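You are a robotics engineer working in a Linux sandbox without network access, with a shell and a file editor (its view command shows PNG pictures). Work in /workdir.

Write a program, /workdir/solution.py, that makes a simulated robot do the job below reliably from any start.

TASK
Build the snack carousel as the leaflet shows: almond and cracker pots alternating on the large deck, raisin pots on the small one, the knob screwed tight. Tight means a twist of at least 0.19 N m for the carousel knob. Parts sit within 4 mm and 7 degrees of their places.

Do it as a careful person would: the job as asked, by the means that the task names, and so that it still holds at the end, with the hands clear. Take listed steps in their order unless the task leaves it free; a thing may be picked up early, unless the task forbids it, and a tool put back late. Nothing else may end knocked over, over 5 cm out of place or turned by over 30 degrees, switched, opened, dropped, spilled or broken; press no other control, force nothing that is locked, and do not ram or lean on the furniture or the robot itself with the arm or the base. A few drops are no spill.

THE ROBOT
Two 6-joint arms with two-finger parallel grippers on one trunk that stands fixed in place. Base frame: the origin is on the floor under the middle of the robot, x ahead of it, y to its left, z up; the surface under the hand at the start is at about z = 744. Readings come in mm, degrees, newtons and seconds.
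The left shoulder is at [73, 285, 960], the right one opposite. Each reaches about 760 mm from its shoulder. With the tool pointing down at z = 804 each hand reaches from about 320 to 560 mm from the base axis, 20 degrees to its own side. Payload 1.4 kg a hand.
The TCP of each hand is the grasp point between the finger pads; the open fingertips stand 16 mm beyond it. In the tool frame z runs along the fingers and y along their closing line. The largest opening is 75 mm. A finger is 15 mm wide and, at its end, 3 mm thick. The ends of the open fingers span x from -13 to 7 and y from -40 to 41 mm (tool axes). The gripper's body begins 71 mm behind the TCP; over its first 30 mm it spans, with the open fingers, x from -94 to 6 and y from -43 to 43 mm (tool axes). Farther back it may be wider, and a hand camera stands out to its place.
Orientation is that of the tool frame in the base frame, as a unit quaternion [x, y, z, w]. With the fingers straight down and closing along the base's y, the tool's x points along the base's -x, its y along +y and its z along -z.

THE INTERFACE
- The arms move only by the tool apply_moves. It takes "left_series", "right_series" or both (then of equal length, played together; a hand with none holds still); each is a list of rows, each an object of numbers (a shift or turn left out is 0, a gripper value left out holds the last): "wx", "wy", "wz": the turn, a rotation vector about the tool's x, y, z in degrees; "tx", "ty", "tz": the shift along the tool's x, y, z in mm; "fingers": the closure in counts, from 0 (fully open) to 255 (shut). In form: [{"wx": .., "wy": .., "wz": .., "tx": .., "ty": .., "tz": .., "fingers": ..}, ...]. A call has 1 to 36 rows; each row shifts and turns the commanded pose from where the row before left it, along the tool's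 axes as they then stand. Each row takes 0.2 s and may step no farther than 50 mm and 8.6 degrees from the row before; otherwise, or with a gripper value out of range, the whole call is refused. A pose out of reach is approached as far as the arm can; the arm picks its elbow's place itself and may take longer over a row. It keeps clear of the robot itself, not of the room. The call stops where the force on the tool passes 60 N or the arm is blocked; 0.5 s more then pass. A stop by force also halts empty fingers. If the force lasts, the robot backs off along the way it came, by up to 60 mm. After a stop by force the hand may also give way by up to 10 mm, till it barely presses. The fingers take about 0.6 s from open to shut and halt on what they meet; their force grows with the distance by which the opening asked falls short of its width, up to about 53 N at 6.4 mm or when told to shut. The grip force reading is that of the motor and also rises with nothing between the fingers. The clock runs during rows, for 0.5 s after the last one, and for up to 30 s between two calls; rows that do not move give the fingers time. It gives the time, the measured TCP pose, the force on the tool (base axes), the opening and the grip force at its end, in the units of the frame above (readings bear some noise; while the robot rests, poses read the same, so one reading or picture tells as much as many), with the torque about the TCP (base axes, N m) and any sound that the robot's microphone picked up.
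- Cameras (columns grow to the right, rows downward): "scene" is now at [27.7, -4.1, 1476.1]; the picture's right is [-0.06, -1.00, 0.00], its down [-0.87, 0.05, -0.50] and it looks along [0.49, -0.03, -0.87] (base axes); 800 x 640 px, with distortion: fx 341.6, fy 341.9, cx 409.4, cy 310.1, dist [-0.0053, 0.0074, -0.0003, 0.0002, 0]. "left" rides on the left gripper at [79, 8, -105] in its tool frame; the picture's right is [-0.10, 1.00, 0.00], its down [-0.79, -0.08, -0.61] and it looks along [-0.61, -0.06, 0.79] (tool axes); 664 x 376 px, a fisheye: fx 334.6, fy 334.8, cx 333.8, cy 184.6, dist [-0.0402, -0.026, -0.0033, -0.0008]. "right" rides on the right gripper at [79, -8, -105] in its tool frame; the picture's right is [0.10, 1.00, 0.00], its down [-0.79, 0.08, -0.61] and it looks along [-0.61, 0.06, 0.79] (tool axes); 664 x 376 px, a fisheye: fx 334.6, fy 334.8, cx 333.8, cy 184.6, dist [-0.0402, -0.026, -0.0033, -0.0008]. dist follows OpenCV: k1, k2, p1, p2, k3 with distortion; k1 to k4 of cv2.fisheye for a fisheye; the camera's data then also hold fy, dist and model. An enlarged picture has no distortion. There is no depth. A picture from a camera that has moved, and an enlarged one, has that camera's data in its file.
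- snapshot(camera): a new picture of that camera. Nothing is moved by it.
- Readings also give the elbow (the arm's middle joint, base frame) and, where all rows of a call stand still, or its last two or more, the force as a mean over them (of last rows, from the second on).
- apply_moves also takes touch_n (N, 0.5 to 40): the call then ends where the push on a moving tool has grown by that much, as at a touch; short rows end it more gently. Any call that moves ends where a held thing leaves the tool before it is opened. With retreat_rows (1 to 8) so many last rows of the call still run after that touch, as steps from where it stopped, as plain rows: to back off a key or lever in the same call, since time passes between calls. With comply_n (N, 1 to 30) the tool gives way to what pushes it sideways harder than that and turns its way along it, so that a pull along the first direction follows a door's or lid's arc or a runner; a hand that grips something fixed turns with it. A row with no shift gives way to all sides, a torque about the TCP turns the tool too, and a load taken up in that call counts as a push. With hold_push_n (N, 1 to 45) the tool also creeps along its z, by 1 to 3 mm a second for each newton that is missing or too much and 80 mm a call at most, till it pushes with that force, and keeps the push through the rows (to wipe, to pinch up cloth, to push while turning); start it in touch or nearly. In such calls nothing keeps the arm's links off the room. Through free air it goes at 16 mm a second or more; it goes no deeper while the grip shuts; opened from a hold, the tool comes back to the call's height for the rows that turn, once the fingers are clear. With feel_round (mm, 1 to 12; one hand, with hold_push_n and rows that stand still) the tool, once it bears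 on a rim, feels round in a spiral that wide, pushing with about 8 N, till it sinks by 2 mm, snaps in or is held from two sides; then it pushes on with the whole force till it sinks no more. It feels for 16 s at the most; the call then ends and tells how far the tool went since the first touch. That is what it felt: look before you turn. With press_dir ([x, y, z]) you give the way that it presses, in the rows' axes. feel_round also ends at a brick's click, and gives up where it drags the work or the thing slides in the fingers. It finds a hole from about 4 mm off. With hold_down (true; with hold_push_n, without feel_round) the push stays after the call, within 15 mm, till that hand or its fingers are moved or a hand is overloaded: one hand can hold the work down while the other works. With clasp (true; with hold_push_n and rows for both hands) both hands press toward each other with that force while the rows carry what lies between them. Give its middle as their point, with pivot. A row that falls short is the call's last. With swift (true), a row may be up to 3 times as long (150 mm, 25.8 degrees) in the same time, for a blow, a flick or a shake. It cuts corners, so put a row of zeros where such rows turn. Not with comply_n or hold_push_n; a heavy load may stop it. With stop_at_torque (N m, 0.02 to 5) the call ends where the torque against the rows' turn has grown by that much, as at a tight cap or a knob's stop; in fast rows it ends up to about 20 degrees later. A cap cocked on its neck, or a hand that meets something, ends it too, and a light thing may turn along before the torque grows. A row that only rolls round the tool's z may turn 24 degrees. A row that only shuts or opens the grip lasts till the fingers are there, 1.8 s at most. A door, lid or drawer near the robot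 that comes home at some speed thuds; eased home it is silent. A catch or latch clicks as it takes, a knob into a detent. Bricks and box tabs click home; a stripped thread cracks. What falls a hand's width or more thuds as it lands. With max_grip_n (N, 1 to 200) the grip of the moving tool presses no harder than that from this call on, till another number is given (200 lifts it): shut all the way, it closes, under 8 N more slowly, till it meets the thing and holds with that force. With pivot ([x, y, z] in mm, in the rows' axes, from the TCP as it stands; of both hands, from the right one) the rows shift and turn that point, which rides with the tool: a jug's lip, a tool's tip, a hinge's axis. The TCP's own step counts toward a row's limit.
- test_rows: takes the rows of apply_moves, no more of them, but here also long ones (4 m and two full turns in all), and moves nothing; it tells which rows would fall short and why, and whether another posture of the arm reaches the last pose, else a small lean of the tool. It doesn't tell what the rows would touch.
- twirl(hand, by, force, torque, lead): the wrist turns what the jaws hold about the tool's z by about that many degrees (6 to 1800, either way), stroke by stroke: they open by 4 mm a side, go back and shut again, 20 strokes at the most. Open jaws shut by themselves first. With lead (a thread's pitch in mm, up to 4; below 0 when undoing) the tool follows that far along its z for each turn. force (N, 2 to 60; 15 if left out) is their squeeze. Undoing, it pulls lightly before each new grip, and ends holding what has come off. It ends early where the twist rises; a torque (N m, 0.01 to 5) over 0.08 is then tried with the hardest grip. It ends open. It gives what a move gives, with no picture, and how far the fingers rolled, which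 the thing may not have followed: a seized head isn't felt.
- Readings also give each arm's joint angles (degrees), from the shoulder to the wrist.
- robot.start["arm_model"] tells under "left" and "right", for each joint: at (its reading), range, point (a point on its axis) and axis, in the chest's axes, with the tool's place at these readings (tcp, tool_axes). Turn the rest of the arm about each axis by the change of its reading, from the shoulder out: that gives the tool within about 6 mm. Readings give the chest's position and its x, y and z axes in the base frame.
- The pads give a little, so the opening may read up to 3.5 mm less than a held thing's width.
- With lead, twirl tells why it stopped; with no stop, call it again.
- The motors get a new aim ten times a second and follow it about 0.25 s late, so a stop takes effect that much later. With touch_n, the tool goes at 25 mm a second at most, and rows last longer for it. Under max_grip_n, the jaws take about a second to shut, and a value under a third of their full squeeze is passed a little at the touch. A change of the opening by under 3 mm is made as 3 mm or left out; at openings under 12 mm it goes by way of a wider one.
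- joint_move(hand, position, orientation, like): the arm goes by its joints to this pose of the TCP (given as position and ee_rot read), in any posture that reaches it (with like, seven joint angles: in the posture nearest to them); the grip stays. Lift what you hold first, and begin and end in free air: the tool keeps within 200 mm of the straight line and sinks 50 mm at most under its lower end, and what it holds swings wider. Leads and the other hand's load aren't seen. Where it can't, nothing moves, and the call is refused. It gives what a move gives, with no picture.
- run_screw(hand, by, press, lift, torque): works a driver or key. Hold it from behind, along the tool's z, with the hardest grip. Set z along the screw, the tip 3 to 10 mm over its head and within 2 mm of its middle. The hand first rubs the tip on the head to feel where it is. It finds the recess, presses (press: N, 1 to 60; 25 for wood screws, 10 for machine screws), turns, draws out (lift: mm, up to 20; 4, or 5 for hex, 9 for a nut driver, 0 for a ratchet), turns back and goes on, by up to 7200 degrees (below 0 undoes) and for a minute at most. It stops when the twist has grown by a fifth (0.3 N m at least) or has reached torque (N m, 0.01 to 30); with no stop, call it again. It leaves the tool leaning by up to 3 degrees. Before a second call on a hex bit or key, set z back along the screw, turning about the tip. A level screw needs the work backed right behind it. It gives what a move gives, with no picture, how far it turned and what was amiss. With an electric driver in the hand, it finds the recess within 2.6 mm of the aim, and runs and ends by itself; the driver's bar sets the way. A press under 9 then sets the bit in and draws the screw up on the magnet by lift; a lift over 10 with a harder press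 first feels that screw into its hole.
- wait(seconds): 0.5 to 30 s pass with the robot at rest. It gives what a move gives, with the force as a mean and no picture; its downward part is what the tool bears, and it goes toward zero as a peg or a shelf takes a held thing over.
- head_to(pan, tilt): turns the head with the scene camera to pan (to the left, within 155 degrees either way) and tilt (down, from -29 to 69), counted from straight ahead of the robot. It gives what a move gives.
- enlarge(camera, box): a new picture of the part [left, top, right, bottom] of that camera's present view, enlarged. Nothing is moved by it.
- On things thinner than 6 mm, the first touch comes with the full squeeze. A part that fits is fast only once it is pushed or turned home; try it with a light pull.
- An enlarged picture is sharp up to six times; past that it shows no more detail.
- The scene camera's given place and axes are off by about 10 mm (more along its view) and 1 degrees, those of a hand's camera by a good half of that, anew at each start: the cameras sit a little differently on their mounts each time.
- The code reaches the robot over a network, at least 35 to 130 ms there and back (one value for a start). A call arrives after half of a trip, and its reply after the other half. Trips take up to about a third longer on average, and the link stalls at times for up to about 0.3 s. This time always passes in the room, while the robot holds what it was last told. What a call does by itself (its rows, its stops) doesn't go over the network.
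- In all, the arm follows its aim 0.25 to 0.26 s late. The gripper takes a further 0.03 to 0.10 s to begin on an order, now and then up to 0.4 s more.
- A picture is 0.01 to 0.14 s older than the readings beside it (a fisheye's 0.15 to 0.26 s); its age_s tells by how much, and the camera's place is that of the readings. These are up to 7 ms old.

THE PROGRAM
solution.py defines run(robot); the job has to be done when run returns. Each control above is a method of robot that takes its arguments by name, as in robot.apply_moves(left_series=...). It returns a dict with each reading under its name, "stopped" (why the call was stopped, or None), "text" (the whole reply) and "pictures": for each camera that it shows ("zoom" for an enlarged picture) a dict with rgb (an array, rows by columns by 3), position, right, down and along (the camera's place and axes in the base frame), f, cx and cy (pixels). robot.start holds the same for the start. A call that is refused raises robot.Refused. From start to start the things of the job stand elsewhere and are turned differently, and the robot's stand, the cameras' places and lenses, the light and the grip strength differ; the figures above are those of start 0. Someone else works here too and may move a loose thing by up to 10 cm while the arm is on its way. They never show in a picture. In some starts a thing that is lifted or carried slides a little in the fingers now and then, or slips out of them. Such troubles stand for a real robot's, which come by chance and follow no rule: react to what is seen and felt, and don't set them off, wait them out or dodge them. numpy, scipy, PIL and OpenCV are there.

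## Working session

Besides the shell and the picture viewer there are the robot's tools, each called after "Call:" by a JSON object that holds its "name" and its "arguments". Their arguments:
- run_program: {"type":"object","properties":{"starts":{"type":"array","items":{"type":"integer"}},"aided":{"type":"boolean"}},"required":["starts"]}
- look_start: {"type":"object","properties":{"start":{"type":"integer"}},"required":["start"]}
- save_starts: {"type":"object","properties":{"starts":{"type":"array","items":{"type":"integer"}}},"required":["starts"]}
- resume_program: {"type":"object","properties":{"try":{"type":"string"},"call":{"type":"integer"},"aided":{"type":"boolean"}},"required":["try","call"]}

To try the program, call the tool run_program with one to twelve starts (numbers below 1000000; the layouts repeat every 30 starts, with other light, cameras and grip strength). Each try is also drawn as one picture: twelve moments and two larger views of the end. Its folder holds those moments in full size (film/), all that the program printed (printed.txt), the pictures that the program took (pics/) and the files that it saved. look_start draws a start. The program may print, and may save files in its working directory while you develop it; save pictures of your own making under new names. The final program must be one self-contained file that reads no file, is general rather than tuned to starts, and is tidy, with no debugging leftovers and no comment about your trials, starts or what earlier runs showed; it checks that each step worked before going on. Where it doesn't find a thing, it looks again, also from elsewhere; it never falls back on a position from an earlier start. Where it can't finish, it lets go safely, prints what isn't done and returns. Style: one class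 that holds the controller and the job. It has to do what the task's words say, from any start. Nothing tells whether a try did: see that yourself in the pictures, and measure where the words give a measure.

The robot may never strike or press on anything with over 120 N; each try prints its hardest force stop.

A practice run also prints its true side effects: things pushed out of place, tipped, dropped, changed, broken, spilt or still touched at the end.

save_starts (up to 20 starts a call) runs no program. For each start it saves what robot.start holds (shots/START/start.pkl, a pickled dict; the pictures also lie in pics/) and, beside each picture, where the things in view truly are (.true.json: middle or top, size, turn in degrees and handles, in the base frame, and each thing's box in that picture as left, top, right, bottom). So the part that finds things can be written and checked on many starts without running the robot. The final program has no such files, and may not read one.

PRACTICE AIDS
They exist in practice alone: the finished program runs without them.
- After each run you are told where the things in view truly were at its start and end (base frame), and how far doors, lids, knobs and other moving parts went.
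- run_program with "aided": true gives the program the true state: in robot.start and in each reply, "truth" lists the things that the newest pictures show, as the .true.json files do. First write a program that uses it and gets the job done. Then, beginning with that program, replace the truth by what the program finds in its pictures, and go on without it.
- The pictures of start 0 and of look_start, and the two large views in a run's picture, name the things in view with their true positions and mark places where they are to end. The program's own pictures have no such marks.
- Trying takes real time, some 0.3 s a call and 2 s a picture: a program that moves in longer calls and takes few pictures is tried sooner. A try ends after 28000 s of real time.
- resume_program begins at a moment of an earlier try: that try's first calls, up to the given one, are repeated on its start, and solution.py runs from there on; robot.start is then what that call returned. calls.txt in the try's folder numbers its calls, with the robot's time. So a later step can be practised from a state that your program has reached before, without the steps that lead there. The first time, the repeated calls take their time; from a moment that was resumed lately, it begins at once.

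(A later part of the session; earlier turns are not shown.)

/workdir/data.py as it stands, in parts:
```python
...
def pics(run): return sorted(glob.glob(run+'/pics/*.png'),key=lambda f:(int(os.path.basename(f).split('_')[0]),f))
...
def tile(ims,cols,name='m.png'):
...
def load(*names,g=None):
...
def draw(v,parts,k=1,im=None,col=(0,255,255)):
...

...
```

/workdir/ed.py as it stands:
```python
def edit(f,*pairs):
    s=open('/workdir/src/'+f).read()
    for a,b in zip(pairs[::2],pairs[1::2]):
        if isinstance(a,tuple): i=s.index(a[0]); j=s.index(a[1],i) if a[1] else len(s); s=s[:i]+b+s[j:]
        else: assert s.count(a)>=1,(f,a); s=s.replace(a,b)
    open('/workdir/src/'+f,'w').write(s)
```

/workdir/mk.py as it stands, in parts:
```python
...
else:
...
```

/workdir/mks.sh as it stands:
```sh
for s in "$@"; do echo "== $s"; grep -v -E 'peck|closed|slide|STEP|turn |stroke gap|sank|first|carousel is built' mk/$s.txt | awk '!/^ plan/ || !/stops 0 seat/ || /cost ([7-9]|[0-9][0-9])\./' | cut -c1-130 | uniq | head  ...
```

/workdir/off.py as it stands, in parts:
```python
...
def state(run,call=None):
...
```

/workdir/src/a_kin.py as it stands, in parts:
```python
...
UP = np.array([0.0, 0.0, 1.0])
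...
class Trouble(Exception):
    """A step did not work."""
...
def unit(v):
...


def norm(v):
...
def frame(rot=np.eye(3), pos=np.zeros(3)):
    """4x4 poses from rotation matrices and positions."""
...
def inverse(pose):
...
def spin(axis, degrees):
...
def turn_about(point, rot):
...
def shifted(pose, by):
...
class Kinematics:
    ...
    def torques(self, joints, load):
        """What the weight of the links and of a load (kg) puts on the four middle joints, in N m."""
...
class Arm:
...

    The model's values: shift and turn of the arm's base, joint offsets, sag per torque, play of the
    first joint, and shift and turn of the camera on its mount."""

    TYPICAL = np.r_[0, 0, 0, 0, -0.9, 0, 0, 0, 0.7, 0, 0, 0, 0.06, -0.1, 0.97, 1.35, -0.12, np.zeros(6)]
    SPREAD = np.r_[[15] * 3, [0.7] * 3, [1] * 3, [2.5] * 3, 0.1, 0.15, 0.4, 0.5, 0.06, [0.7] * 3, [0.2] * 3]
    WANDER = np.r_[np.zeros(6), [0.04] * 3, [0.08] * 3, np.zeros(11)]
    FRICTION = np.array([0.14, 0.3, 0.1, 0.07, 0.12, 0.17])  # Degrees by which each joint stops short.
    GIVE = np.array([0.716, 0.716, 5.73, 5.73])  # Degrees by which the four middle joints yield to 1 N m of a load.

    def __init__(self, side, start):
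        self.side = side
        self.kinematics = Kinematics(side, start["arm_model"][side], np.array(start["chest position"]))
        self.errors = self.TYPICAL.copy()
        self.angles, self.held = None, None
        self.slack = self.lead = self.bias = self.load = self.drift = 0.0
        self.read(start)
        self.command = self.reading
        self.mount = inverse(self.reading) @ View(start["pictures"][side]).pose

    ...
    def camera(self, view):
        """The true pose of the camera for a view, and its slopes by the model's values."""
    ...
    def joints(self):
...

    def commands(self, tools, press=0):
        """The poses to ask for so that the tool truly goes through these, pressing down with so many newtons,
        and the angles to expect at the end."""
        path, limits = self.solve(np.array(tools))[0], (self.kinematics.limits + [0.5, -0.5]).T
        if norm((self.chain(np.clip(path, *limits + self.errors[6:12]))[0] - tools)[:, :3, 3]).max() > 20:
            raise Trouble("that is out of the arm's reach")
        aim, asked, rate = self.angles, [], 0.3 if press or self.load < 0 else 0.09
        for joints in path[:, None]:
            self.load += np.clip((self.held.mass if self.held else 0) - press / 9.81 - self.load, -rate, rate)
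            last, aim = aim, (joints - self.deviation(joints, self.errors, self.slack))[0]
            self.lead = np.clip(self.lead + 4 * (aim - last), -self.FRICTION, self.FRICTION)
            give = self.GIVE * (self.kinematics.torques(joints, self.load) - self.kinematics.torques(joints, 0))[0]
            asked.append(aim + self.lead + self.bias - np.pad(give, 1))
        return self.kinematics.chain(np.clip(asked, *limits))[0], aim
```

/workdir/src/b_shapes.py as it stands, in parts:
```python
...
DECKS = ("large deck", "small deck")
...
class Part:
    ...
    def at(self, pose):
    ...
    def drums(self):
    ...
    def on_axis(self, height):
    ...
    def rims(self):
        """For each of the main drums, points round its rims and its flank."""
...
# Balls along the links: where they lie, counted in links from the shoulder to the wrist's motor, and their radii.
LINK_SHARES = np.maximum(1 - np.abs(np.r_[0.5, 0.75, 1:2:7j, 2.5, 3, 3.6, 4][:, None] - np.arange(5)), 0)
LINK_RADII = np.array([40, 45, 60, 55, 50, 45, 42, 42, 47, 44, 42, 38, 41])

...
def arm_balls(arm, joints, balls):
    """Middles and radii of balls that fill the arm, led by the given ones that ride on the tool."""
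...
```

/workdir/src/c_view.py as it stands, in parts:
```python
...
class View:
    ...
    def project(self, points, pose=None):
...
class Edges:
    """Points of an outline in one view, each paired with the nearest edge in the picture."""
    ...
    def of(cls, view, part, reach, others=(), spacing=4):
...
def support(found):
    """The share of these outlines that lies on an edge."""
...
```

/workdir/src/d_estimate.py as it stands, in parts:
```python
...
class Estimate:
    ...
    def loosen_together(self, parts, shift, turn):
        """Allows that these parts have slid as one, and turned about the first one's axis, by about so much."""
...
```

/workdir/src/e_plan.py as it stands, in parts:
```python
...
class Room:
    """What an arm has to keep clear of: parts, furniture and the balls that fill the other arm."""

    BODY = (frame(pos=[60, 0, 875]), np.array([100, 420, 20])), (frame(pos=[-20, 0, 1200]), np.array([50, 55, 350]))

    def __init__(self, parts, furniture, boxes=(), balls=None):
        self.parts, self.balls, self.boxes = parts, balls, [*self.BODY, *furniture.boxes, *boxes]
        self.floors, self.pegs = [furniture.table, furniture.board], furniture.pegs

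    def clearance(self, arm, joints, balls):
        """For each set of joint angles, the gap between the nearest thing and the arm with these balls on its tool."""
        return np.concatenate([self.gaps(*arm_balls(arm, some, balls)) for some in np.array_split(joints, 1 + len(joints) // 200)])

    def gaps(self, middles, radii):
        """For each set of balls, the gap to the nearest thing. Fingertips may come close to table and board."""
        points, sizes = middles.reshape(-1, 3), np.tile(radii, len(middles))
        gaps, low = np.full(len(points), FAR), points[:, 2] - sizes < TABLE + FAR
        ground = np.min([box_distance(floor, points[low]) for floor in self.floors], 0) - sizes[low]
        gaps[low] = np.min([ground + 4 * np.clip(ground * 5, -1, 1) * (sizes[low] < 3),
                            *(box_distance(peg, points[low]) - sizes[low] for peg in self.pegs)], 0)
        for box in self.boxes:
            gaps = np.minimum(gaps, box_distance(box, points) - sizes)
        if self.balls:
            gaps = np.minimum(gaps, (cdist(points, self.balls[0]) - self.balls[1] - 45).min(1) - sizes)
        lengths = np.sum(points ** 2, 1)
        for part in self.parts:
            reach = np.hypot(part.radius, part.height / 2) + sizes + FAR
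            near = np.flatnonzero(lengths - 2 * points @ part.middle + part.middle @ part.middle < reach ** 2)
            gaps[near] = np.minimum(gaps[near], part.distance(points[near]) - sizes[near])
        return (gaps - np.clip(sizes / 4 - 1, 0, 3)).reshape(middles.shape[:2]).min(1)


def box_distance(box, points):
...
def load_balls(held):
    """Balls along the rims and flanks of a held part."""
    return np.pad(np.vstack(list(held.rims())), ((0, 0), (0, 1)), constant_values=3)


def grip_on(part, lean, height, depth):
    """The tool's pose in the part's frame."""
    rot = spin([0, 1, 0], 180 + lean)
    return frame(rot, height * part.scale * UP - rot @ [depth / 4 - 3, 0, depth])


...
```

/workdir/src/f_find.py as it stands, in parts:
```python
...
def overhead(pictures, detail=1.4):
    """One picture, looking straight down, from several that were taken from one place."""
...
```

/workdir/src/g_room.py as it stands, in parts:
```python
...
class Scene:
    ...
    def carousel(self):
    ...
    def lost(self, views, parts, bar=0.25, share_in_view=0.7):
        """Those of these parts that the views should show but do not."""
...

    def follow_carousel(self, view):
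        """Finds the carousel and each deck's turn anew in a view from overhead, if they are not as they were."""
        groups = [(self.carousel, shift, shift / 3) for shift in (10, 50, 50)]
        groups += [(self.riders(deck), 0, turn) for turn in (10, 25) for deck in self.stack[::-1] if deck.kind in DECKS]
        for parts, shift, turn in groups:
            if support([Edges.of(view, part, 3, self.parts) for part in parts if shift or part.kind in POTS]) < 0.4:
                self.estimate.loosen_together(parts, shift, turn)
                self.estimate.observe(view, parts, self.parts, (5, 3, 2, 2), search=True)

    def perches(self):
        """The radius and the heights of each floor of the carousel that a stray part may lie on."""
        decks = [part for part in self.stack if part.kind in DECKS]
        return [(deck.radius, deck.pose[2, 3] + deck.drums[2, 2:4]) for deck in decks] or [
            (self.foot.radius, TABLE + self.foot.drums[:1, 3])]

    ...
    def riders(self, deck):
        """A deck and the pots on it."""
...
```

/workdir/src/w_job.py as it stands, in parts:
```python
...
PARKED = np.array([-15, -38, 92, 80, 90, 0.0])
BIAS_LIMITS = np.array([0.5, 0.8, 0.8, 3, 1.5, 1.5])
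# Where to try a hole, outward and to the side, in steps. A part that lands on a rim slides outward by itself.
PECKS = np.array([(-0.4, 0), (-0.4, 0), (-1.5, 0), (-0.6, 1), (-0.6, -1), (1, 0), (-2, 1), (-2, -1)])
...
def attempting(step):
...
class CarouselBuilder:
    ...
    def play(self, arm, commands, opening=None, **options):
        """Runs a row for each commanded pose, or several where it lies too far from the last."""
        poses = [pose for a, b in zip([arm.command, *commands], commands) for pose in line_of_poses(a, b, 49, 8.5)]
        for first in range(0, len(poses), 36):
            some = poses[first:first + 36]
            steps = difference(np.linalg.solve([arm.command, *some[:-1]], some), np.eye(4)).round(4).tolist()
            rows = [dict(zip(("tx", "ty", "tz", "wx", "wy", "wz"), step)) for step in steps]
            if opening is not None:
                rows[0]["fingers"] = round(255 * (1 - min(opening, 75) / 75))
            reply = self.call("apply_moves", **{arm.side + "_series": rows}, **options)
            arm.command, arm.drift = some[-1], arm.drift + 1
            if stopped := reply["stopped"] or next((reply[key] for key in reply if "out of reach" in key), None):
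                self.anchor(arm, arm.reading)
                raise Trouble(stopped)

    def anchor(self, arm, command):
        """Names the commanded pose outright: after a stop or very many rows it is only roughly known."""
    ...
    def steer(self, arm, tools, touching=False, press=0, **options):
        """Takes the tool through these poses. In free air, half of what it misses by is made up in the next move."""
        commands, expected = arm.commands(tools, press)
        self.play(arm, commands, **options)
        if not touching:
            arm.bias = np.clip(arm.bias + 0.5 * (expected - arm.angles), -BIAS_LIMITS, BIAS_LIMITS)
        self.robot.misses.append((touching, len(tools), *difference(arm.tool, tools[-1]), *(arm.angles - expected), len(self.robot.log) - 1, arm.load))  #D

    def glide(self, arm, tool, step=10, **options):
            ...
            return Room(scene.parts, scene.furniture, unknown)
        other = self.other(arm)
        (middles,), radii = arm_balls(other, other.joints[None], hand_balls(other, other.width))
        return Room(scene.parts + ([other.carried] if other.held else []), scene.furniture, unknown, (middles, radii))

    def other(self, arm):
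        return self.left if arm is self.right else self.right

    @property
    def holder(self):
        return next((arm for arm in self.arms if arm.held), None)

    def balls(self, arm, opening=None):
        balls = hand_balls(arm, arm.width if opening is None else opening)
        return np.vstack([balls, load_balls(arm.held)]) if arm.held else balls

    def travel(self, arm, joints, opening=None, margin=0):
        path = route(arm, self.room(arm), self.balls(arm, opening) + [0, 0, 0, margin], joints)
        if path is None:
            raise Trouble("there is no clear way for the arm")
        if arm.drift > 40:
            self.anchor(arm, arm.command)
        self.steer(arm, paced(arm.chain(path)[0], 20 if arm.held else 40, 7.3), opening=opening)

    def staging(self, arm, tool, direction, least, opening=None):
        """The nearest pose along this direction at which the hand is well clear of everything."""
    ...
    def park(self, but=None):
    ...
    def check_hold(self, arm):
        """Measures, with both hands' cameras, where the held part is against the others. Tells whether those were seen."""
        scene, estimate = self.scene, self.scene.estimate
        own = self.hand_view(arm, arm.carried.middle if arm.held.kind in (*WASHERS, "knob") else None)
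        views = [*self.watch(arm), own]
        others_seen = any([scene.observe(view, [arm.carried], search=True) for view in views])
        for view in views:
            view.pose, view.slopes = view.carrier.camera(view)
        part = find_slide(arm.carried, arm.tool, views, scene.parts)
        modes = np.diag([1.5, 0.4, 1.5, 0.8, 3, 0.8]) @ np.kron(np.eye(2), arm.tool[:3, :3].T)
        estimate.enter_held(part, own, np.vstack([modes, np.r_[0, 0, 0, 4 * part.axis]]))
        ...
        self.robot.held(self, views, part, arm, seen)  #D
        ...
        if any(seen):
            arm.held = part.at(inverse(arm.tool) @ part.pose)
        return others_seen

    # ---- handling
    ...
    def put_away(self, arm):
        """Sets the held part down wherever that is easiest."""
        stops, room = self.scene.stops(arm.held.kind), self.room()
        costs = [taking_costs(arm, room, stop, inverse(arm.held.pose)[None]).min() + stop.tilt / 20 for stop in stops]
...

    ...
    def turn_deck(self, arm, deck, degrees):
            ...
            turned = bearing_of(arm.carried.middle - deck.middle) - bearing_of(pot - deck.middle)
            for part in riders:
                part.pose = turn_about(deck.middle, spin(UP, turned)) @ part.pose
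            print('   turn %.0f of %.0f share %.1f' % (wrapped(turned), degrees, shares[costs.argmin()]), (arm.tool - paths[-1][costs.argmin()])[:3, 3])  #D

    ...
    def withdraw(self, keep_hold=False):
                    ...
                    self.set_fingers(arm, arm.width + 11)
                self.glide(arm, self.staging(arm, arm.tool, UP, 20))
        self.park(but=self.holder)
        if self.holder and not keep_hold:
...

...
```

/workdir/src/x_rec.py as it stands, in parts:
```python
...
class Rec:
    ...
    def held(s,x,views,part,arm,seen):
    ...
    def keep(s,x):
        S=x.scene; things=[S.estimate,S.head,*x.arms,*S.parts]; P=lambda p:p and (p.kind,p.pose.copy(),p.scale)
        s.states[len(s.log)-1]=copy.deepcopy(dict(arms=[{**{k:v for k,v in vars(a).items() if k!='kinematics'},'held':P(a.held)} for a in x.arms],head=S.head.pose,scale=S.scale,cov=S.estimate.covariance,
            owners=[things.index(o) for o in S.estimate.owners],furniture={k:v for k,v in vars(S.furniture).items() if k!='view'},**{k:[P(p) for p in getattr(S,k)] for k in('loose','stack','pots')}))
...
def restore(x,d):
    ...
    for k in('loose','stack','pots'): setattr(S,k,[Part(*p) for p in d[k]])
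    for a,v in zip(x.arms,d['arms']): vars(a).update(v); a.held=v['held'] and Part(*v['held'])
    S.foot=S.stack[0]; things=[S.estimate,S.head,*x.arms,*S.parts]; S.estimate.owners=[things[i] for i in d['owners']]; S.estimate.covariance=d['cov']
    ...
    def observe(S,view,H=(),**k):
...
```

```bash
cd /workdir && export OMP_NUM_THREADS=1 OPENBLAS_NUM_THREADS=1 && cat > e1.py <<'E'
from ed import edit
edit('a_kin.py',
'''of a load.

    def __init__(self, side, start):''','''of a load.
    BIAS_LIMITS = np.array([0.5, 0.8, 0.8, 3, 1.5, 1.5])

    def __init__(self, side, start):''',
'''        self.angles, self.held = None, None
        self.slack = self.lead = self.bias = self.load = self.drift = 0.0
''','''        self.angles = self.held = self.source = None
        self.slack = self.lead = self.bias = self.load = self.heft = self.drift = 0.0
        self.barred = np.zeros((0, 6))  # Joint angles at which the robot has halted the arm before its own body.
''',
'''    def commands(self, tools, press=0):''','''    def give(self, joints, load):
        """The degrees by which the joints yield to a load (kg)."""
        return np.pad(self.GIVE * (self.kinematics.torques(joints, load) - self.kinematics.torques(joints, 0))[0], 1)

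    def learn(self, expected):
        """Puts what a move through free air has missed by down to the held part's weight, and half of the rest to the joints."""
        miss = self.angles - expected
        if self.held:
            give = self.give(self.angles[None], self.held.mass)
            extra = np.clip(give @ miss / (give @ give + 1.7), 0.3 - self.heft, 2.3 - self.heft)
            self.heft, miss = self.heft + extra, miss - extra * give
        self.bias = np.clip(self.bias - miss / 2, -self.BIAS_LIMITS, self.BIAS_LIMITS)

    def commands(self, tools, press=0):''',
'(self.held.mass if self.held else 0)','(self.heft * self.held.mass if self.held else 0)',
'''            give = self.GIVE * (self.kinematics.torques(joints, self.load) - self.kinematics.torques(joints, 0))[0]
            asked.append(aim + self.lead + self.bias - np.pad(give, 1))
''','''            asked.append(aim + self.lead + self.bias - self.give(joints, self.load))
''')
edit('e_plan.py',
('    BODY = (frame','    def __init__'),'''    # The robot's trunk, mast and shoulders: middles and half sizes.
    BODY = [((66, 0, 800), (106, 460, 97)), ((-20, 0, 1200), (50, 55, 350)), *(((72, y, 950), (63, 60, 65)) for y in (-285, 285))]

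''',
'[*self.BODY, *furniture.boxes, *boxes]','[*furniture.boxes, *boxes]',
'''        return np.concatenate([self.gaps(*arm_balls(arm, some, balls)) for some in np.array_split(joints, 1 + len(joints) // 200)])

    def gaps(self, middles, radii):''','''        body = [(arm.base @ frame(pos=middle), half) for middle, half in self.BODY]
        gaps = [self.gaps(body, *arm_balls(arm, some, balls)) for some in np.array_split(joints, 1 + len(joints) // 200)]
        return np.minimum(np.concatenate(gaps), 2 * (cdist(joints, arm.barred).min(1, initial=99) - 12))

    def gaps(self, body, middles, radii):''',
'''        for box in self.boxes:
            gaps = np.minimum(gaps, box_distance(box, points) - sizes)
''','''        for boxes, near in (self.boxes, slice(None)), (body, np.flatnonzero(points[:, 0] - sizes < 240)):
            for box in boxes:
                gaps[near] = np.minimum(gaps[near], box_distance(box, points[near]) - sizes[near])
''',
('    """Balls along the rims and flanks','\n\ndef grip_on'),'''    """Balls along the rims and flanks of a held part. A deck sags and sways: it gets larger ones, also across its plate."""
    points = np.vstack(list(held.rims()))
    if held.kind in DECKS:
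        points = np.vstack([points, (points[::3] + held.core) / 2])
    return np.pad(points, ((0, 0), (0, 1)), constant_values=15 if held.kind in DECKS else 3)
''')
edit('w_job.py',
'BIAS_LIMITS = np.array([0.5, 0.8, 0.8, 3, 1.5, 1.5])\n','',
'''                self.anchor(arm, arm.reading)
                raise Trouble(stopped)''','''                if "robot's body" in stopped:
                    arm.barred = np.vstack([arm.barred, arm.joints])
                self.anchor(arm, arm.reading)
                raise Trouble(stopped)''',
'''In free air, half of what it misses by is made up in the next move."""''','''What it misses by in free air is made up for in the next moves."""''',
'arm.bias = np.clip(arm.bias + 0.5 * (expected - arm.angles), -BIAS_LIMITS, BIAS_LIMITS)','arm.learn(expected)',
'''where the held part is against the others. Tells whether those were seen."""''','''where the held part is against the others.
        Tells whether they showed the carousel."""''',
'''        others_seen = any([scene.observe(view, [arm.carried], search=True) for view in views])
''','''        for view in views:
            scene.observe(view, [arm.carried], search=True)
''',
'''        return others_seen
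''','''        for view in views:
            view.pose = view.carrier.camera(view)[0]
        return support([Edges.of(view, other, 3, [*scene.parts, part]) for view in views for other in scene.carousel]) > 0.35
''',
'''        held = part.at(inverse(arm.tool) @ part.pose)
        pinch''','''        held, arm.source, arm.heft = part.at(inverse(arm.tool) @ part.pose), part, 1.0
        pinch''',
'''        """Sets the held part down wherever that is easiest."""
        stops, room = self.scene.stops(arm.held.kind), self.room()''','''        """Sets the held part down wherever that is easiest, or else where it came from."""
        stops, room = self.scene.stops(arm.held.kind) or [arm.source], self.room()''',
'''                self.glide(arm, self.staging(arm, arm.tool, UP, 20))
        self.park(but=self.holder)''','''                with attempting("lifting the hand"):
                    self.glide(arm, self.staging(arm, arm.tool, UP, 20))
        self.park(but=self.holder)''')
E
python3 e1.py && sed -i "s/^    for a,v in zip(x.arms,d\['arms'\]): vars(a).update(v); a.held=v\['held'\] and Part(\*v\['held'\])/    for a,v in zip(x.arms,d['arms']): vars(a).update(v); a.held=v['held'] and Part(*v['held']); a.source=v.get('source') and Part(*v['source']); a.heft=a.heft or 1/; s/'held':P(a.held)}/'held':P(a.held),'source':P(a.source)}/" src/x_rec.py && grep -n "source" src/x_rec.py | cut -c1-80 && grep -n "view.pose, view.slopes\|view.carrier.camera" src/[a-w]_*.py && python3 mk.py && (python3 mock2.py 024_start49 > mk/49.txt & python3 mock2.py 024_start113 > mk/113.txt; wait; python3 mock2.py 024_start110 > mk/110.txt & python3 mock2.py 021_start83 > mk/83.txt; wait); ./mks.sh 49 113 110 83
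```

```text
23:        s.states[len(s.log)-1]=copy.deepcopy(dict(arms=[{**{k:v for k,v in va
29:    for a,v in zip(x.arms,d['arms']): vars(a).update(v); a.held=v['held'] and
src/d_estimate.py:71:        view.pose, view.slopes = view.carrier.camera(view)
src/g_room.py:187:            view.pose = view.carrier.camera(view)[0]
src/w_job.py:293:            view.pose, view.slopes = view.carrier.camera(view)
src/w_job.py:303:            view.pose = view.carrier.camera(view)[0]
== 49
   route gap 22 slack -12.1 [16.4  7.7]
Trouble (large deck): there is no clear way for the arm
   route gap 22 slack -12.3 [6.5 7.7]
Trouble (large deck): there is no clear way for the arm
   route gap 22 slack -12.3 [6.5 7.7]
Trouble (large deck): there is no clear way for the arm
   route gap 22 slack -12.3 [6.5 7.7]
Trouble (large deck): there is no clear way for the arm
   route gap 22 slack -12.3 [6.5 7.7]
Trouble (large deck): there is no clear way for the arm
   route gap 22 slack -12.3 [6.5 7.7]
Trouble (large deck): there is no clear way for the arm
   route gap 22 slack -12.3 [6.5 7.7]
Trouble (large deck): there is no clear way for the arm
   route gap 22 slack -12.3 [6.5 7.7]
Trouble (large deck): there is no clear way for the arm
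Not done: put on the large deck, put on the pot, put on the pot, put on the pot, put on the pot, put on the pot, put on the pot, p
MOCK 024_start49 32 calls 55 s, cpu 80
== 113
 plan right raisin pot [466. -46. 763.] tilt 0 lean -30 hold 0 cost 8.3 take 2.9 stops 1 (array([ 400., -130.,  772.]), array([0.,
 plan right long spacer [522. -47. 760.] tilt 0 lean -20 hold 0 cost 7.8 take 2.3 stops 1 (array([ 450., -250.,  769.]), array([0.
   route gap 22 slack -4.5 [23.9  5.5]
   route gap 22 slack -12.0 [ 5.7 16.9]
Trouble (large deck): there is no clear way for the arm
Trouble (large deck): the large deck cannot be set there as it is held
   route gap 22 slack -4.4 [ 3.7 16.9]
   route gap 22 slack -5.4 [14.8 11.8]
   route gap 22 slack -11.0 [6.2 8.6]
Trouble (pot): there is no clear way for the arm
   route gap 22 slack -11.0 [6.2 8.6]
Trouble (pot): there is no clear way for the arm
   route gap 22 slack -11.0 [6.2 8.6]
Trouble (pot): there is no clear way for the arm
   route gap 22 slack -11.0 [6.2 8.6]
Trouble (pot): there is no clear way for the arm
   route gap 22 slack -11.0 [6.2 8.6]
Trouble (pot): there is no clear way for the arm
   route gap 22 slack -11.0 [6.2 8.6]
Trouble (pot): there is no clear way for the arm
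== 110
   route gap 22 slack -10.7 [5.9 2.6]
Trouble (bearing): there is no clear way for the arm
   route gap 22 slack -10.7 [5.9 2.6]
Trouble (bearing): there is no clear way for the arm
   route gap 22 slack -10.7 [5.9 2.6]
Trouble (bearing): there is no clear way for the arm
   route gap 22 slack -10.7 [5.9 2.6]
Trouble (bearing): there is no clear way for the arm
   route gap 22 slack -10.7 [5.9 2.6]
Trouble (bearing): there is no clear way for the arm
   route gap 22 slack -10.7 [5.9 2.6]
Trouble (bearing): there is no clear way for the arm
   route gap 22 slack -10.7 [5.9 2.6]
Trouble (bearing): there is no clear way for the arm
   route gap 22 slack -10.7 [5.9 2.6]
Trouble (bearing): there is no clear way for the arm
Not done: put on the bearing, put on the large deck, put on the pot, put on the pot, put on the pot, put on the pot, put on the po
MOCK 024_start110 3 calls 6 s, cpu 70
== 83
 plan right raisin pot [456. -38. 763.] tilt 0 lean -30 hold 0 cost 8.2 take 2.8 stops 1 (array([ 400., -140.,  772.]), array([0.,
 plan right long spacer [509. -41. 756.] tilt 0 lean -15 hold 0 cost 7.7 take 2.2 stops 1 (array([ 400., -220.,  769.]), array([0.
   route gap 22 slack -9.5 [24.5  5.3]
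Trouble (large deck): there is no clear way for the arm
 plan right long spacer [509. -41. 756.] tilt 0 lean -15 hold 0 cost 7.7 take 2.2 stops 1 (array([ 400., -220.,  769.]), array([0.
   route gap 22 slack -10.1 [6.6 5.3]
Trouble (large deck): there is no clear way for the arm
 plan right long spacer [509. -41. 756.] tilt 0 lean -15 hold 0 cost 7.7 take 2.2 stops 1 (array([ 400., -220.,  769.]), array([0.
   route gap 22 slack -10.1 [6.6 5.3]
Trouble (large deck): there is no clear way for the arm
 plan right long spacer [509. -41. 756.] tilt 0 lean -15 hold 0 cost 7.7 take 2.2 stops 1 (array([ 400., -220.,  769.]), array([0.
   route gap 22 slack -10.1 [6.6 5.3]
Trouble (large deck): there is no clear way for the arm
 plan right long spacer [509. -41. 756.] tilt 0 lean -15 hold 0 cost 7.7 take 2.2 stops 1 (array([ 400., -220.,  769.]), array([0.
   route gap 22 slack -10.1 [6.6 5.3]
Trouble (large deck): there is no clear way for the arm
 plan right long spacer [509. -41. 756.] tilt 0 lean -15 hold 0 cost 7.7 take 2.2 stops 1 (array([ 400., -220.,  769.]), array([0.
   route gap 22 slack -10.1 [6.6 5.3]
Trouble (large deck): there is no clear way for the arm
 plan right long spacer [509. -41. 756.] tilt 0 lean -15 hold 0 cost 7.7 take 2.2 stops 1 (array([ 400., -220.,  769.]), array([0.
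```

```bash
cd /workdir && export OMP_NUM_THREADS=1 OPENBLAS_NUM_THREADS=1 && python3 - <<'E'
from ed import edit
edit('b_shapes.py','np.r_[0.5, 0.75, 1:2:7j','np.r_[0.7, 1:2:7j','np.array([40, 45, 60, 55','np.array([45, 60, 55')
E
python3 mk.py && (python3 mock2.py 024_start49 > mk/49.txt & python3 mock2.py 024_start113 > mk/113.txt; wait; python3 mock2.py 024_start110 > mk/110.txt & python3 mock2.py 021_start83 > mk/83.txt; wait); N=12 ./mks.sh 49 113 110 83
```

```text
== 49
   route gap 22 slack -8.2 [21.  18.1]
FEW VIEWS cracker pot 1
   route gap 22 slack -2.2 [27.  14.9]
   route gap 22 slack -1.3 [14.6 27. ]
   route gap 22 slack 2.4 [24.1 17. ]
   route gap 22 slack -1.8 [27.  23.6]
   route gap 22 slack -8.2 [24.8 27. ]
FEW VIEWS small deck 1
   strokes right 142.5 45.00000000000001
MOCK 024_start49 365 calls 715 s, cpu 107
== 113
 plan right raisin pot [466. -46. 763.] tilt 0 lean 0 hold 0 cost 6.9 take 1.5 stops 1 (array([ 450., -250.,  772.]), array([0., 0
 plan right long spacer [522. -47. 760.] tilt 0 lean 0 hold 0 cost 7.0 take 1.5 stops 1 (array([ 400., -140.,  769.]), array([0., 
   route gap 22 slack -1.5 [27. 21.]
   route gap 22 slack -2.8 [20.6 26.5]
 plan right knob [ 528. -505.  760.] tilt 180 lean -145 hold 2 cost 18.9 take 5.4 stops 1 (array([ 460., -270.,  768.]), array([ 0
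   strokes left 142.5 65.0
MOCK 024_start113 423 calls 847 s, cpu 103
== 110
 plan right cracker pot [532. -12. 779.] tilt 11 lean -30 hold 0 cost 7.7 take 2.2 stops 1 (array([ 600., -210.,  782.]), array([0
   route gap 22 slack -3.3 [27.  18.1]
 plan right short spacer [441.  -0. 753.] tilt 89 lean 40 hold 2 cost 9.4 take 3.4 stops 1 (array([ 440., -100.,  759.]), array([0
 plan right cracker pot [ 690. -152.  765.] tilt 92 lean -140 hold 4 cost 18.6 take 4.5 stops 1 (array([ 520., -150.,  776.]), arr
   route gap 22 slack -16.6 [27.  18.1]
   strokes left 135.0 54.99999999999998
MOCK 024_start110 425 calls 799 s, cpu 86
== 83
 plan right raisin pot [456. -38. 763.] tilt 0 lean 0 hold 0 cost 6.9 take 1.5 stops 1 (array([340.,  10., 763.]), array([0., 0., 
 plan right long spacer [509. -41. 756.] tilt 0 lean 0 hold 0 cost 7.1 take 1.6 stops 1 (array([ 400., -220.,  769.]), array([0., 
 plan right knob [ 507. -500.  758.] tilt 180 lean -145 hold 2 cost 19.4 take 5.8 stops 1 (array([ 450., -280.,  768.]), array([ 0
   strokes left 150.0 65.0
MOCK 021_start83 435 calls 850 s, cpu 92
```

```bash
cd /workdir && export OMP_NUM_THREADS=1 OPENBLAS_NUM_THREADS=1 && python3 - <<'E'
from ed import edit
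edit('w_job.py','''        if path is None:
            raise Trouble("there is no clear way for the arm")
''','''        if path is None and not arm.held and norm([arm.joints, joints] - PARKED).min() > 12:
            self.travel(arm, PARKED, opening)
            return self.travel(arm, joints, opening, margin)
        if path is None:
            raise Trouble("there is no clear way for the arm")
''')
E
cat > fin.py <<'E'
import sys; from off import *
ims=[]
for run in sys.argv[1:]:
    S=pickle.load(open('runs/'+run+'/state.pkl','rb'))['states']; x=state(run,max(S)); sc=x.scene
    v=overhead([pic(f) for f in pics('runs/'+run)[-3:]]); v.carrier,v.pose=sc.head,sc.head.pose
    print(run,[(p.kind[:3],round(support([e]),2),round(e.share_in_view,2),round(e.trust.sum())) for p in sc.carousel for e in [Edges.of(v,p,3,sc.parts)]])
    im=draw(v,sc.parts,2); c=(v.project(sc.foot.on_axis(120))*2).astype(int); ims.append(im[max(c[1]-330,0):c[1]+330,c[0]-330:c[0]+330])
tile(ims,2)
E
python3 fin.py 024_start35 024_start40 024_start82 024_start96
```

```text
024_start35 [('foo', np.float64(0.0), np.float64(0.0), 0), ('bea', np.float64(0.0), np.float64(0.0), 0), ('lar', np.float64(0.58), np.float64(0.19), 147), ('lon', np.float64(0.0), np.float64(0.0), 0), ('sma', np.float64(0.64), np.float64(0.52), 212), ('sho', np.float64(0.26), np.float64(0.04), 2), ('col', np.float64(0.79), np.float64(0.51), 29), ('kno', np.float64(0.87), np.float64(1.0), 137), ('alm', np.float64(0.4), np.float64(0.53), 38), ('cra', np.float64(0.03), np.float64(0.14), 10), ('alm', np.float64(0.0), np.float64(0.0), 0), ('cra', np.float64(0.13), np.float64(0.41), 28), ('alm', np.float64(0.27), np.float64(0.6), 43), ('cra', np.float64(0.3), np.float64(0.64), 46), ('rai', np.float64(0.45), np.float64(0.77), 47), ('rai',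 np.float64(0.28), np.float64(0.93), 61), ('rai', np.float64(0.24), np.float64(0.93), 58)]
024_start40 [('foo', np.float64(0.0), np.float64(0.0), 0), ('bea', np.float64(0.0), np.float64(0.0), 0), ('lar', np.float64(0.32), np.float64(0.36), 244), ('lon', np.float64(0.0), np.float64(0.0), 0), ('sma', np.float64(0.32), np.float64(0.64), 232), ('sho', np.float64(0.03), np.float64(0.04), 2), ('col', np.float64(0.41), np.float64(0.53), 27), ('kno', np.float64(0.27), np.float64(0.6), 70), ('cra', np.float64(0.2), np.float64(0.28), 17), ('alm', np.float64(0.0), np.float64(0.0), 0), ('cra', np.float64(0.25), np.float64(0.15), 9), ('alm', np.float64(0.5), np.float64(0.5), 31), ('cra', np.float64(0.21), np.float64(0.6), 39), ('alm', np.float64(0.32), np.float64(0.52), 32), ('rai', np.float64(0.27), np.float64(0.59), 31), ('rai', np.float64(0.22), np.float64(0.94), 53), ('rai', np.float64(0.09), np.float64(0.88), 48)]
024_start82 [('foo', np.float64(0.0), np.float64(0.0), 0), ('bea', np.float64(0.0), np.float64(0.0), 0), ('lar', np.float64(0.7), np.float64(0.27), 212), ('lon', np.float64(0.0), np.float64(0.0), 0), ('sma', np.float64(0.61), np.float64(0.57), 236), ('sho', np.float64(0.3), np.float64(0.04), 2), ('col', np.float64(0.46), np.float64(0.52), 30), ('kno', np.float64(0.3), np.float64(1.0), 143), ('cra', np.float64(0.08), np.float64(0.12), 8), ('alm', np.float64(0.22), np.float64(0.07), 5), ('cra', np.float64(0.24), np.float64(0.39), 28), ('alm', np.float64(0.35), np.float64(0.58), 43), ('cra', np.float64(0.83), np.float64(0.63), 47), ('alm', np.float64(0.4), np.float64(0.48), 35), ('rai', np.float64(0.29), np.float64(0.93), 59), ('rai', np.float64(0.41), np.float64(0.77), 49), ('rai', np.float64(0.91), np.float64(0.93), 62)]
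024_start96 [('foo', np.float64(0.0), np.float64(0.0), 0), ('bea', np.float64(0.0), np.float64(0.0), 0), ('lar', np.float64(0.63), np.float64(0.29), 201), ('lon', np.float64(0.0), np.float64(0.0), 0), ('sma', np.float64(0.88), np.float64(0.6), 224), ('sho', np.float64(0.33), np.float64(0.04), 2), ('col', np.float64(0.76), np.float64(0.52), 27), ('kno', np.float64(0.8), np.float64(1.0), 125), ('cra', np.float64(0.19), np.float64(0.2), 12), ('alm', np.float64(0.0), np.float64(0.0), 0), ('cra', np.float64(0.33), np.float64(0.37), 23), ('alm', np.float64(0.35), np.float64(0.57), 37), ('cra', np.float64(0.32), np.float64(0.61), 40), ('alm', np.float64(0.55), np.float64(0.48), 32), ('rai', np.float64(0.35), np.float64(0.93), 52), ('rai', np.float64(0.48), np.float64(0.93), 52), ('rai', np.float64(0.38), np.float64(0.93), 55)]
```

View /workdir/m.png

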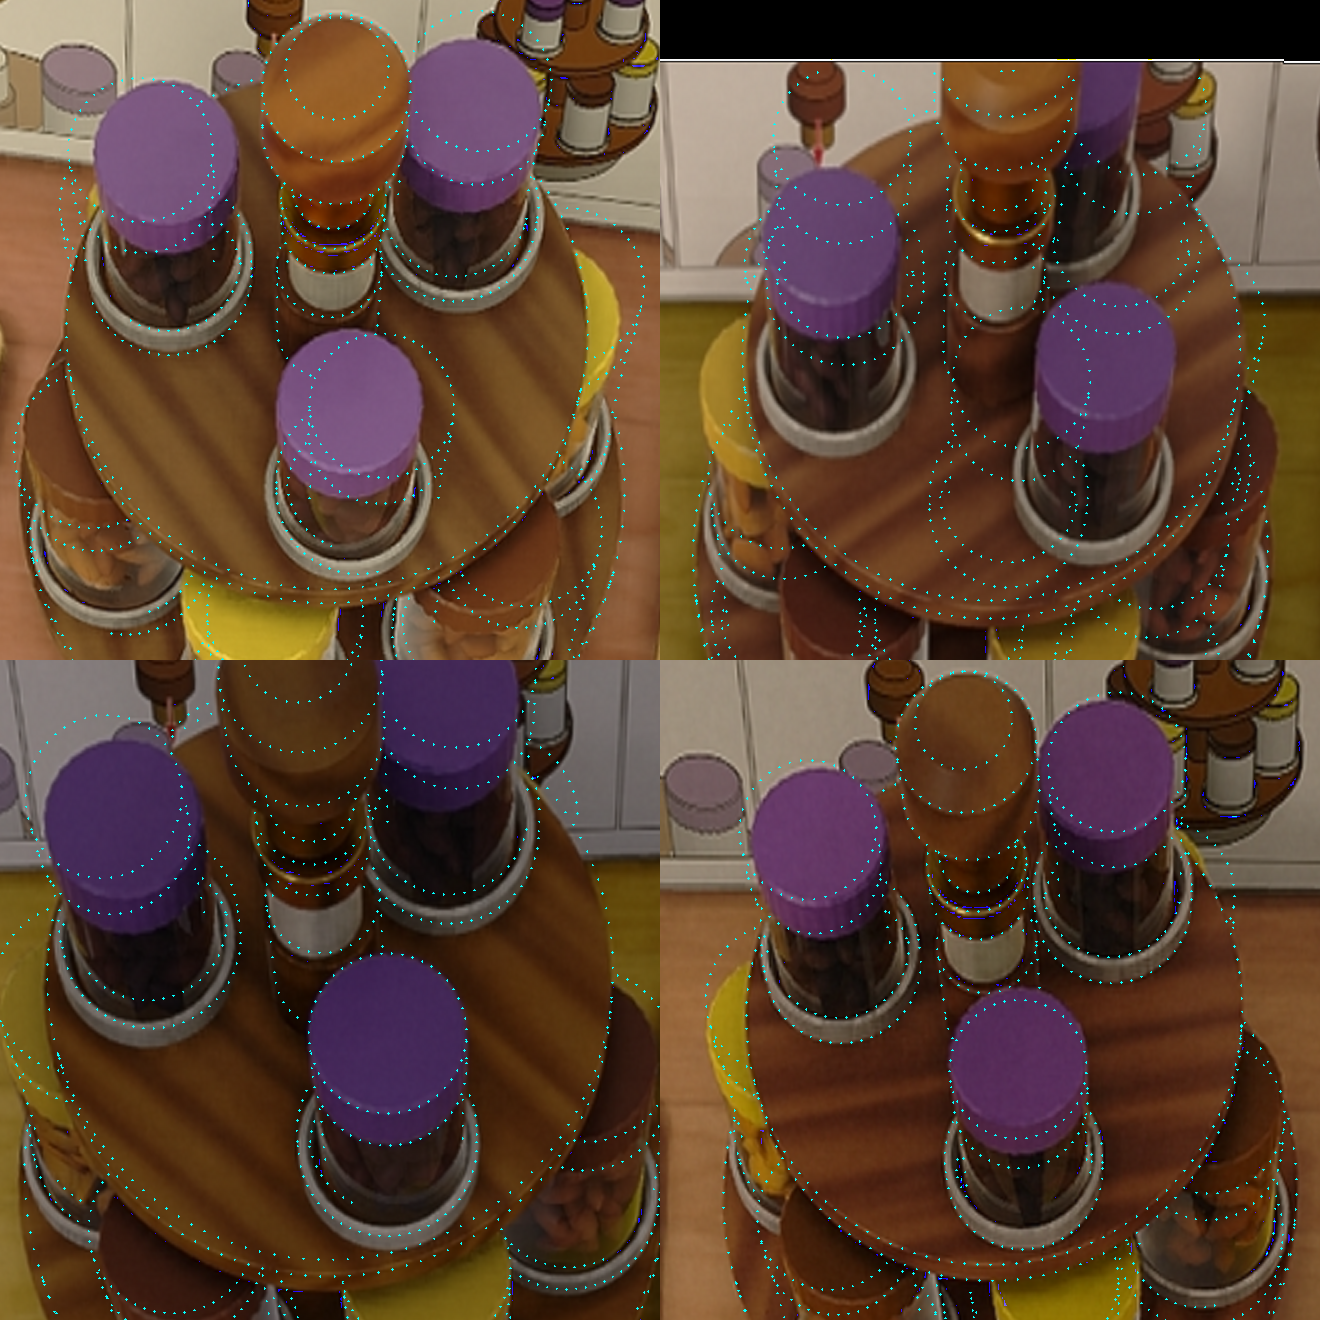

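```bash
cd /workdir && export OMP_NUM_THREADS=1 OPENBLAS_NUM_THREADS=1 && python3 - <<'E'
from ed import edit
edit('g_room.py',('    def follow_carousel','    def perches'),'''    def turn(self, deck, degrees):
        """Takes a deck and its pots to be turned by so much."""
        motion = turn_about(deck.middle, spin(UP, degrees))
        for part in self.riders(deck):
            part.pose = motion @ part.pose

    def follow_carousel(self, view):
        """Finds the carousel and each deck's turn anew in a view from overhead, if they are not as they were."""

        def fit(parts):
            return support([Edges.of(view, part, 4, self.parts) for part in parts])

        def fit_turned(deck, degrees):
            self.turn(deck, degrees)
            merit = fit(self.riders(deck)) - abs(degrees) / 2000
            self.turn(deck, -degrees)
            return merit

        for shift in 4, 15, 50, 50:
            if fit(self.carousel) > 0.62:
                return
            self.estimate.loosen_together(self.carousel, shift, 0)
            if self.estimate.observe(view, self.stack, self.parts, (5, 3, 2, 2), search=True, least=0.35):
                for deck in self.decks[::-1]:
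                    self.turn(deck, max(range(-180, 180, 2), key=lambda degrees: fit_turned(deck, degrees)))
                    self.estimate.loosen_together(self.riders(deck), 0, 1.5)
                self.estimate.loosen_together(self.carousel, 1.5, 0)
                self.estimate.observe(view, self.carousel, self.parts)

''',
'''        decks = [part for part in self.stack if part.kind in DECKS]
        return [(deck.radius, deck.pose[2, 3] + deck.drums[2, 2:4]) for deck in decks] or [''','''        return [(deck.radius, deck.pose[2, 3] + deck.drums[2, 2:4]) for deck in self.decks] or [''',
'''    @property
    def parts(self):''','''    @property
    def decks(self):
        return [part for part in self.stack if part.kind in DECKS]

    @property
    def parts(self):''')
edit('w_job.py','''            for part in riders:
                part.pose = turn_about(deck.middle, spin(UP, turned)) @ part.pose
''','''            scene.turn(deck, turned)
''')
E
cat > fin.py <<'E'
import sys; from off import *
ims=[]; rng=np.random.default_rng(1)
for run in sys.argv[1:]:
    S=pickle.load(open('runs/'+run+'/state.pkl','rb'))['states']; end=state(run,max(S)).scene.foot.top
    v=overhead([pic(f) for f in pics('runs/'+run)[-3:]])
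    for d in 0,0,20,50,90:
        x=state(run,sorted(S)[-2]); sc=x.scene; v.carrier,v.pose=sc.head,sc.head.pose; by=(end-sc.foot.top)*[1,1,0]+d*unit(np.r_[rng.normal(size=2),0])
        for p in sc.carousel: p.pose=shifted(p.pose,by)
        for k in sc.decks: sc.turn(k,rng.normal()*20)
        f=lambda:support([Edges.of(v,p,4,sc.parts) for p in sc.carousel]); b=f(); t=time.time(); sc.follow_carousel(v); sc.observe(v)
        print(run,d,'%.2f -> %.2f %.0fs'%(b,f(),time.time()-t),sc.foot.top-end,np.array([support([Edges.of(v,p,3,sc.parts)]) for p in sc.pots]),len(sc.lost([v],sc.pots)))
E
python3 fin.py 024_start35 024_start40 > a.txt & python3 fin.py 024_start82 024_start96; wait; cat a.txt
```

```text
024_start82 0 0.37 -> 0.88 6s [-4.2  1.2  0. ] [0.3 0.  0.4 0.8 0.8 0.7 0.7 0.9 0.7] 0
024_start82 0 0.38 -> 0.88 6s [-4.3  1.1  0. ] [0.3 0.  0.4 0.8 0.9 0.7 0.4 0.8 0.9] 0
024_start82 20 0.31 -> 0.88 6s [-4.3  1.1  0. ] [0.3 0.  0.4 0.8 0.9 0.7 0.4 0.8 0.9] 0
024_start82 50 0.28 -> 0.87 6s [-4.3  1.1  0. ] [0.2 0.  0.4 0.8 0.9 0.7 0.4 0.8 0.9] 0
024_start82 90 0.26 -> 0.87 6s [-4.3  1.1  0. ] [0.2 0.  0.4 0.8 0.9 0.7 0.4 0.8 0.9] 0
024_start96 0 0.66 -> 0.66 0s [0.1 0.  0. ] [0.4 0.  0.5 0.4 0.5 0.3 0.5 0.6 0.5] 0
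024_start96 0 0.41 -> 0.92 5s [-0.2 -0.   0. ] [0.4 0.  0.7 0.8 0.8 0.7 0.9 0.9 0.9] 0
024_start96 20 0.34 -> 0.85 5s [-0.3  0.   0. ] [0.4 0.  0.7 0.8 0.8 0.7 0.9 0.9 0.9] 0
024_start96 50 0.32 -> 0.92 5s [-0.2 -0.   0. ] [0.4 0.  0.7 0.8 0.8 0.7 0.9 0.9 0.9] 0
024_start96 90 0.21 -> 0.92 6s [-0.2  0.   0. ] [0.4 0.  0.7 0.8 0.8 0.7 0.9 0.9 0.9] 0
024_start35 0 0.49 -> 0.85 6s [-1.2  1.2  0. ] [0.8 0.7 0.3 0.  0.6 0.7 0.8 0.4 0.6] 0
024_start35 0 0.38 -> 0.88 6s [-1.4  1.   0. ] [0.8 0.6 0.3 0.  0.6 0.7 0.6 0.8 0.9] 0
024_start35 20 0.29 -> 0.88 6s [-1.4  0.9  0. ] [0.8 0.6 0.3 0.  0.6 0.7 0.6 0.8 0.9] 0
024_start35 50 0.28 -> 0.88 6s [-1.4  1.   0. ] [0.8 0.7 0.3 0.  0.6 0.7 0.6 0.8 0.9] 0
024_start35 90 0.25 -> 0.88 6s [-1.4  0.9  0. ] [0.8 0.6 0.3 0.  0.5 0.7 0.6 0.8 0.9] 0
024_start40 0 0.54 -> 0.86 5s [-3.2 -1.2  0. ] [0.  0.7 0.7 0.7 0.7 0.  0.6 0.8 0.9] 0
024_start40 0 0.38 -> 0.86 5s [-3.3 -1.2  0. ] [0.  0.7 0.7 0.7 0.7 0.  0.6 0.8 0.9] 0
024_start40 20 0.32 -> 0.32 1s [14.  14.3  0. ] [0.  0.  0.  0.3 0.4 0.  0.2 0.2 0.1] 2
024_start40 50 0.29 -> 0.85 5s [-3.1 -1.2  0. ] [0.  0.8 0.7 0.7 0.7 0.  0.6 0.8 0.9] 0
024_start40 90 0.26 -> 0.88 6s [-3.4 -1.3  0. ] [0.  0.  0.6 0.6 0.7 0.7 0.7 0.7 0.9] 0
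```

```bash
cd /workdir && export OMP_NUM_THREADS=1 OPENBLAS_NUM_THREADS=1 && sed -i 's/search=True, least=0.35):/search=True, least=0.3):/; s/if fit(self.carousel) > 0.62:/if fit(self.carousel) > 0.7:/' src/g_room.py && cat > fin2.py <<'E'
import sys; from off import *
rng=np.random.default_rng(1)
for run in sorted(glob.glob('runs/02[14]_*')):
    run=run[5:]; v=overhead([pic(f) for f in pics('runs/'+run) if 'zoom' in f and int(os.path.basename(f)[:3])<12][:3]); out=[]
    for d in 0,20,100:
        x=state(run); sc=x.scene; v.carrier,v.pose=sc.head,sc.head.pose; end=sc.foot.top; by=d*unit(np.r_[rng.normal(size=2),0])
        for p in sc.carousel: p.pose=shifted(p.pose,by)
        f=lambda:support([Edges.of(v,p,4,sc.parts) for p in sc.carousel]); b=f(); t=time.time(); sc.follow_carousel(v); sc.observe(v)
        out.append('%d %.2f -> %.2f %.1f'%(d,b,f(),norm(sc.foot.top-end)))
    print(run,' | '.join(out))
E
python3 fin.py 024_start40 > a.txt & python3 fin2.py; wait; cat a.txt
```

```text
021_start60 0 0.85 -> 0.86 0.5 | 20 0.16 -> 0.87 0.8 | 100 0.16 -> 0.87 0.8
021_start66 0 0.85 -> 0.86 0.1 | 20 0.17 -> 0.86 0.2 | 100 0.08 -> 0.87 0.2
021_start70 0 0.90 -> 0.90 0.3 | 20 0.16 -> 0.91 0.6 | 100 0.15 -> 0.91 0.6
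021_start76 0 0.86 -> 0.87 0.7 | 20 0.19 -> 0.87 1.0 | 100 0.12 -> 0.87 1.0
021_start80 0 0.84 -> 0.84 0.6 | 20 0.16 -> 0.86 0.3 | 100 0.21 -> 0.86 0.3
021_start83 0 0.88 -> 0.88 0.4 | 20 0.12 -> 0.89 0.6 | 100 0.19 -> 0.89 0.6
021_start86 0 0.87 -> 0.87 0.9 | 20 0.20 -> 0.88 0.9 | 100 0.10 -> 0.88 0.8
024_start110 0 0.85 -> 0.86 0.8 | 20 0.15 -> 0.88 0.7 | 100 0.18 -> 0.88 0.7
024_start113 0 0.85 -> 0.85 1.0 | 20 0.16 -> 0.86 1.3 | 100 0.26 -> 0.86 1.3
024_start35 0 0.89 -> 0.89 0.3 | 20 0.30 -> 0.90 0.4 | 100 0.08 -> 0.90 0.4
024_start40 0 0.91 -> 0.91 0.0 | 20 0.16 -> 0.91 0.1 | 100 0.17 -> 0.91 0.1
024_start49 0 0.85 -> 0.85 0.0 | 20 0.16 -> 0.85 0.1 | 100 0.18 -> 0.85 0.1
024_start82 0 0.88 -> 0.88 0.1 | 20 0.14 -> 0.89 0.4 | 100 0.20 -> 0.89 0.4
024_start96 0 0.86 -> 0.86 0.2 | 20 0.17 -> 0.87 0.3 | 100 0.16 -> 0.87 0.3
024_start40 0 0.37 -> 0.86 5s [-3.2 -1.2  0. ] [0.  0.8 0.7 0.7 0.7 0.  0.6 0.8 0.9] 0
024_start40 0 0.42 -> 0.85 5s [-3.3 -1.3  0. ] [0.  0.  0.5 0.5 0.7 0.7 0.6 0.8 0.9] 0
024_start40 20 0.33 -> 0.85 5s [-3.3 -1.2  0. ] [0.  0.8 0.7 0.7 0.7 0.  0.6 0.8 0.9] 0
024_start40 50 0.29 -> 0.85 5s [-3.3 -1.2  0. ] [0.  0.8 0.7 0.7 0.7 0.  0.6 0.8 0.9] 0
024_start40 90 0.28 -> 0.85 6s [-3.4 -1.2  0. ] [0.  0.8 0.7 0.7 0.7 0.  0.6 0.8 0.9] 0
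```

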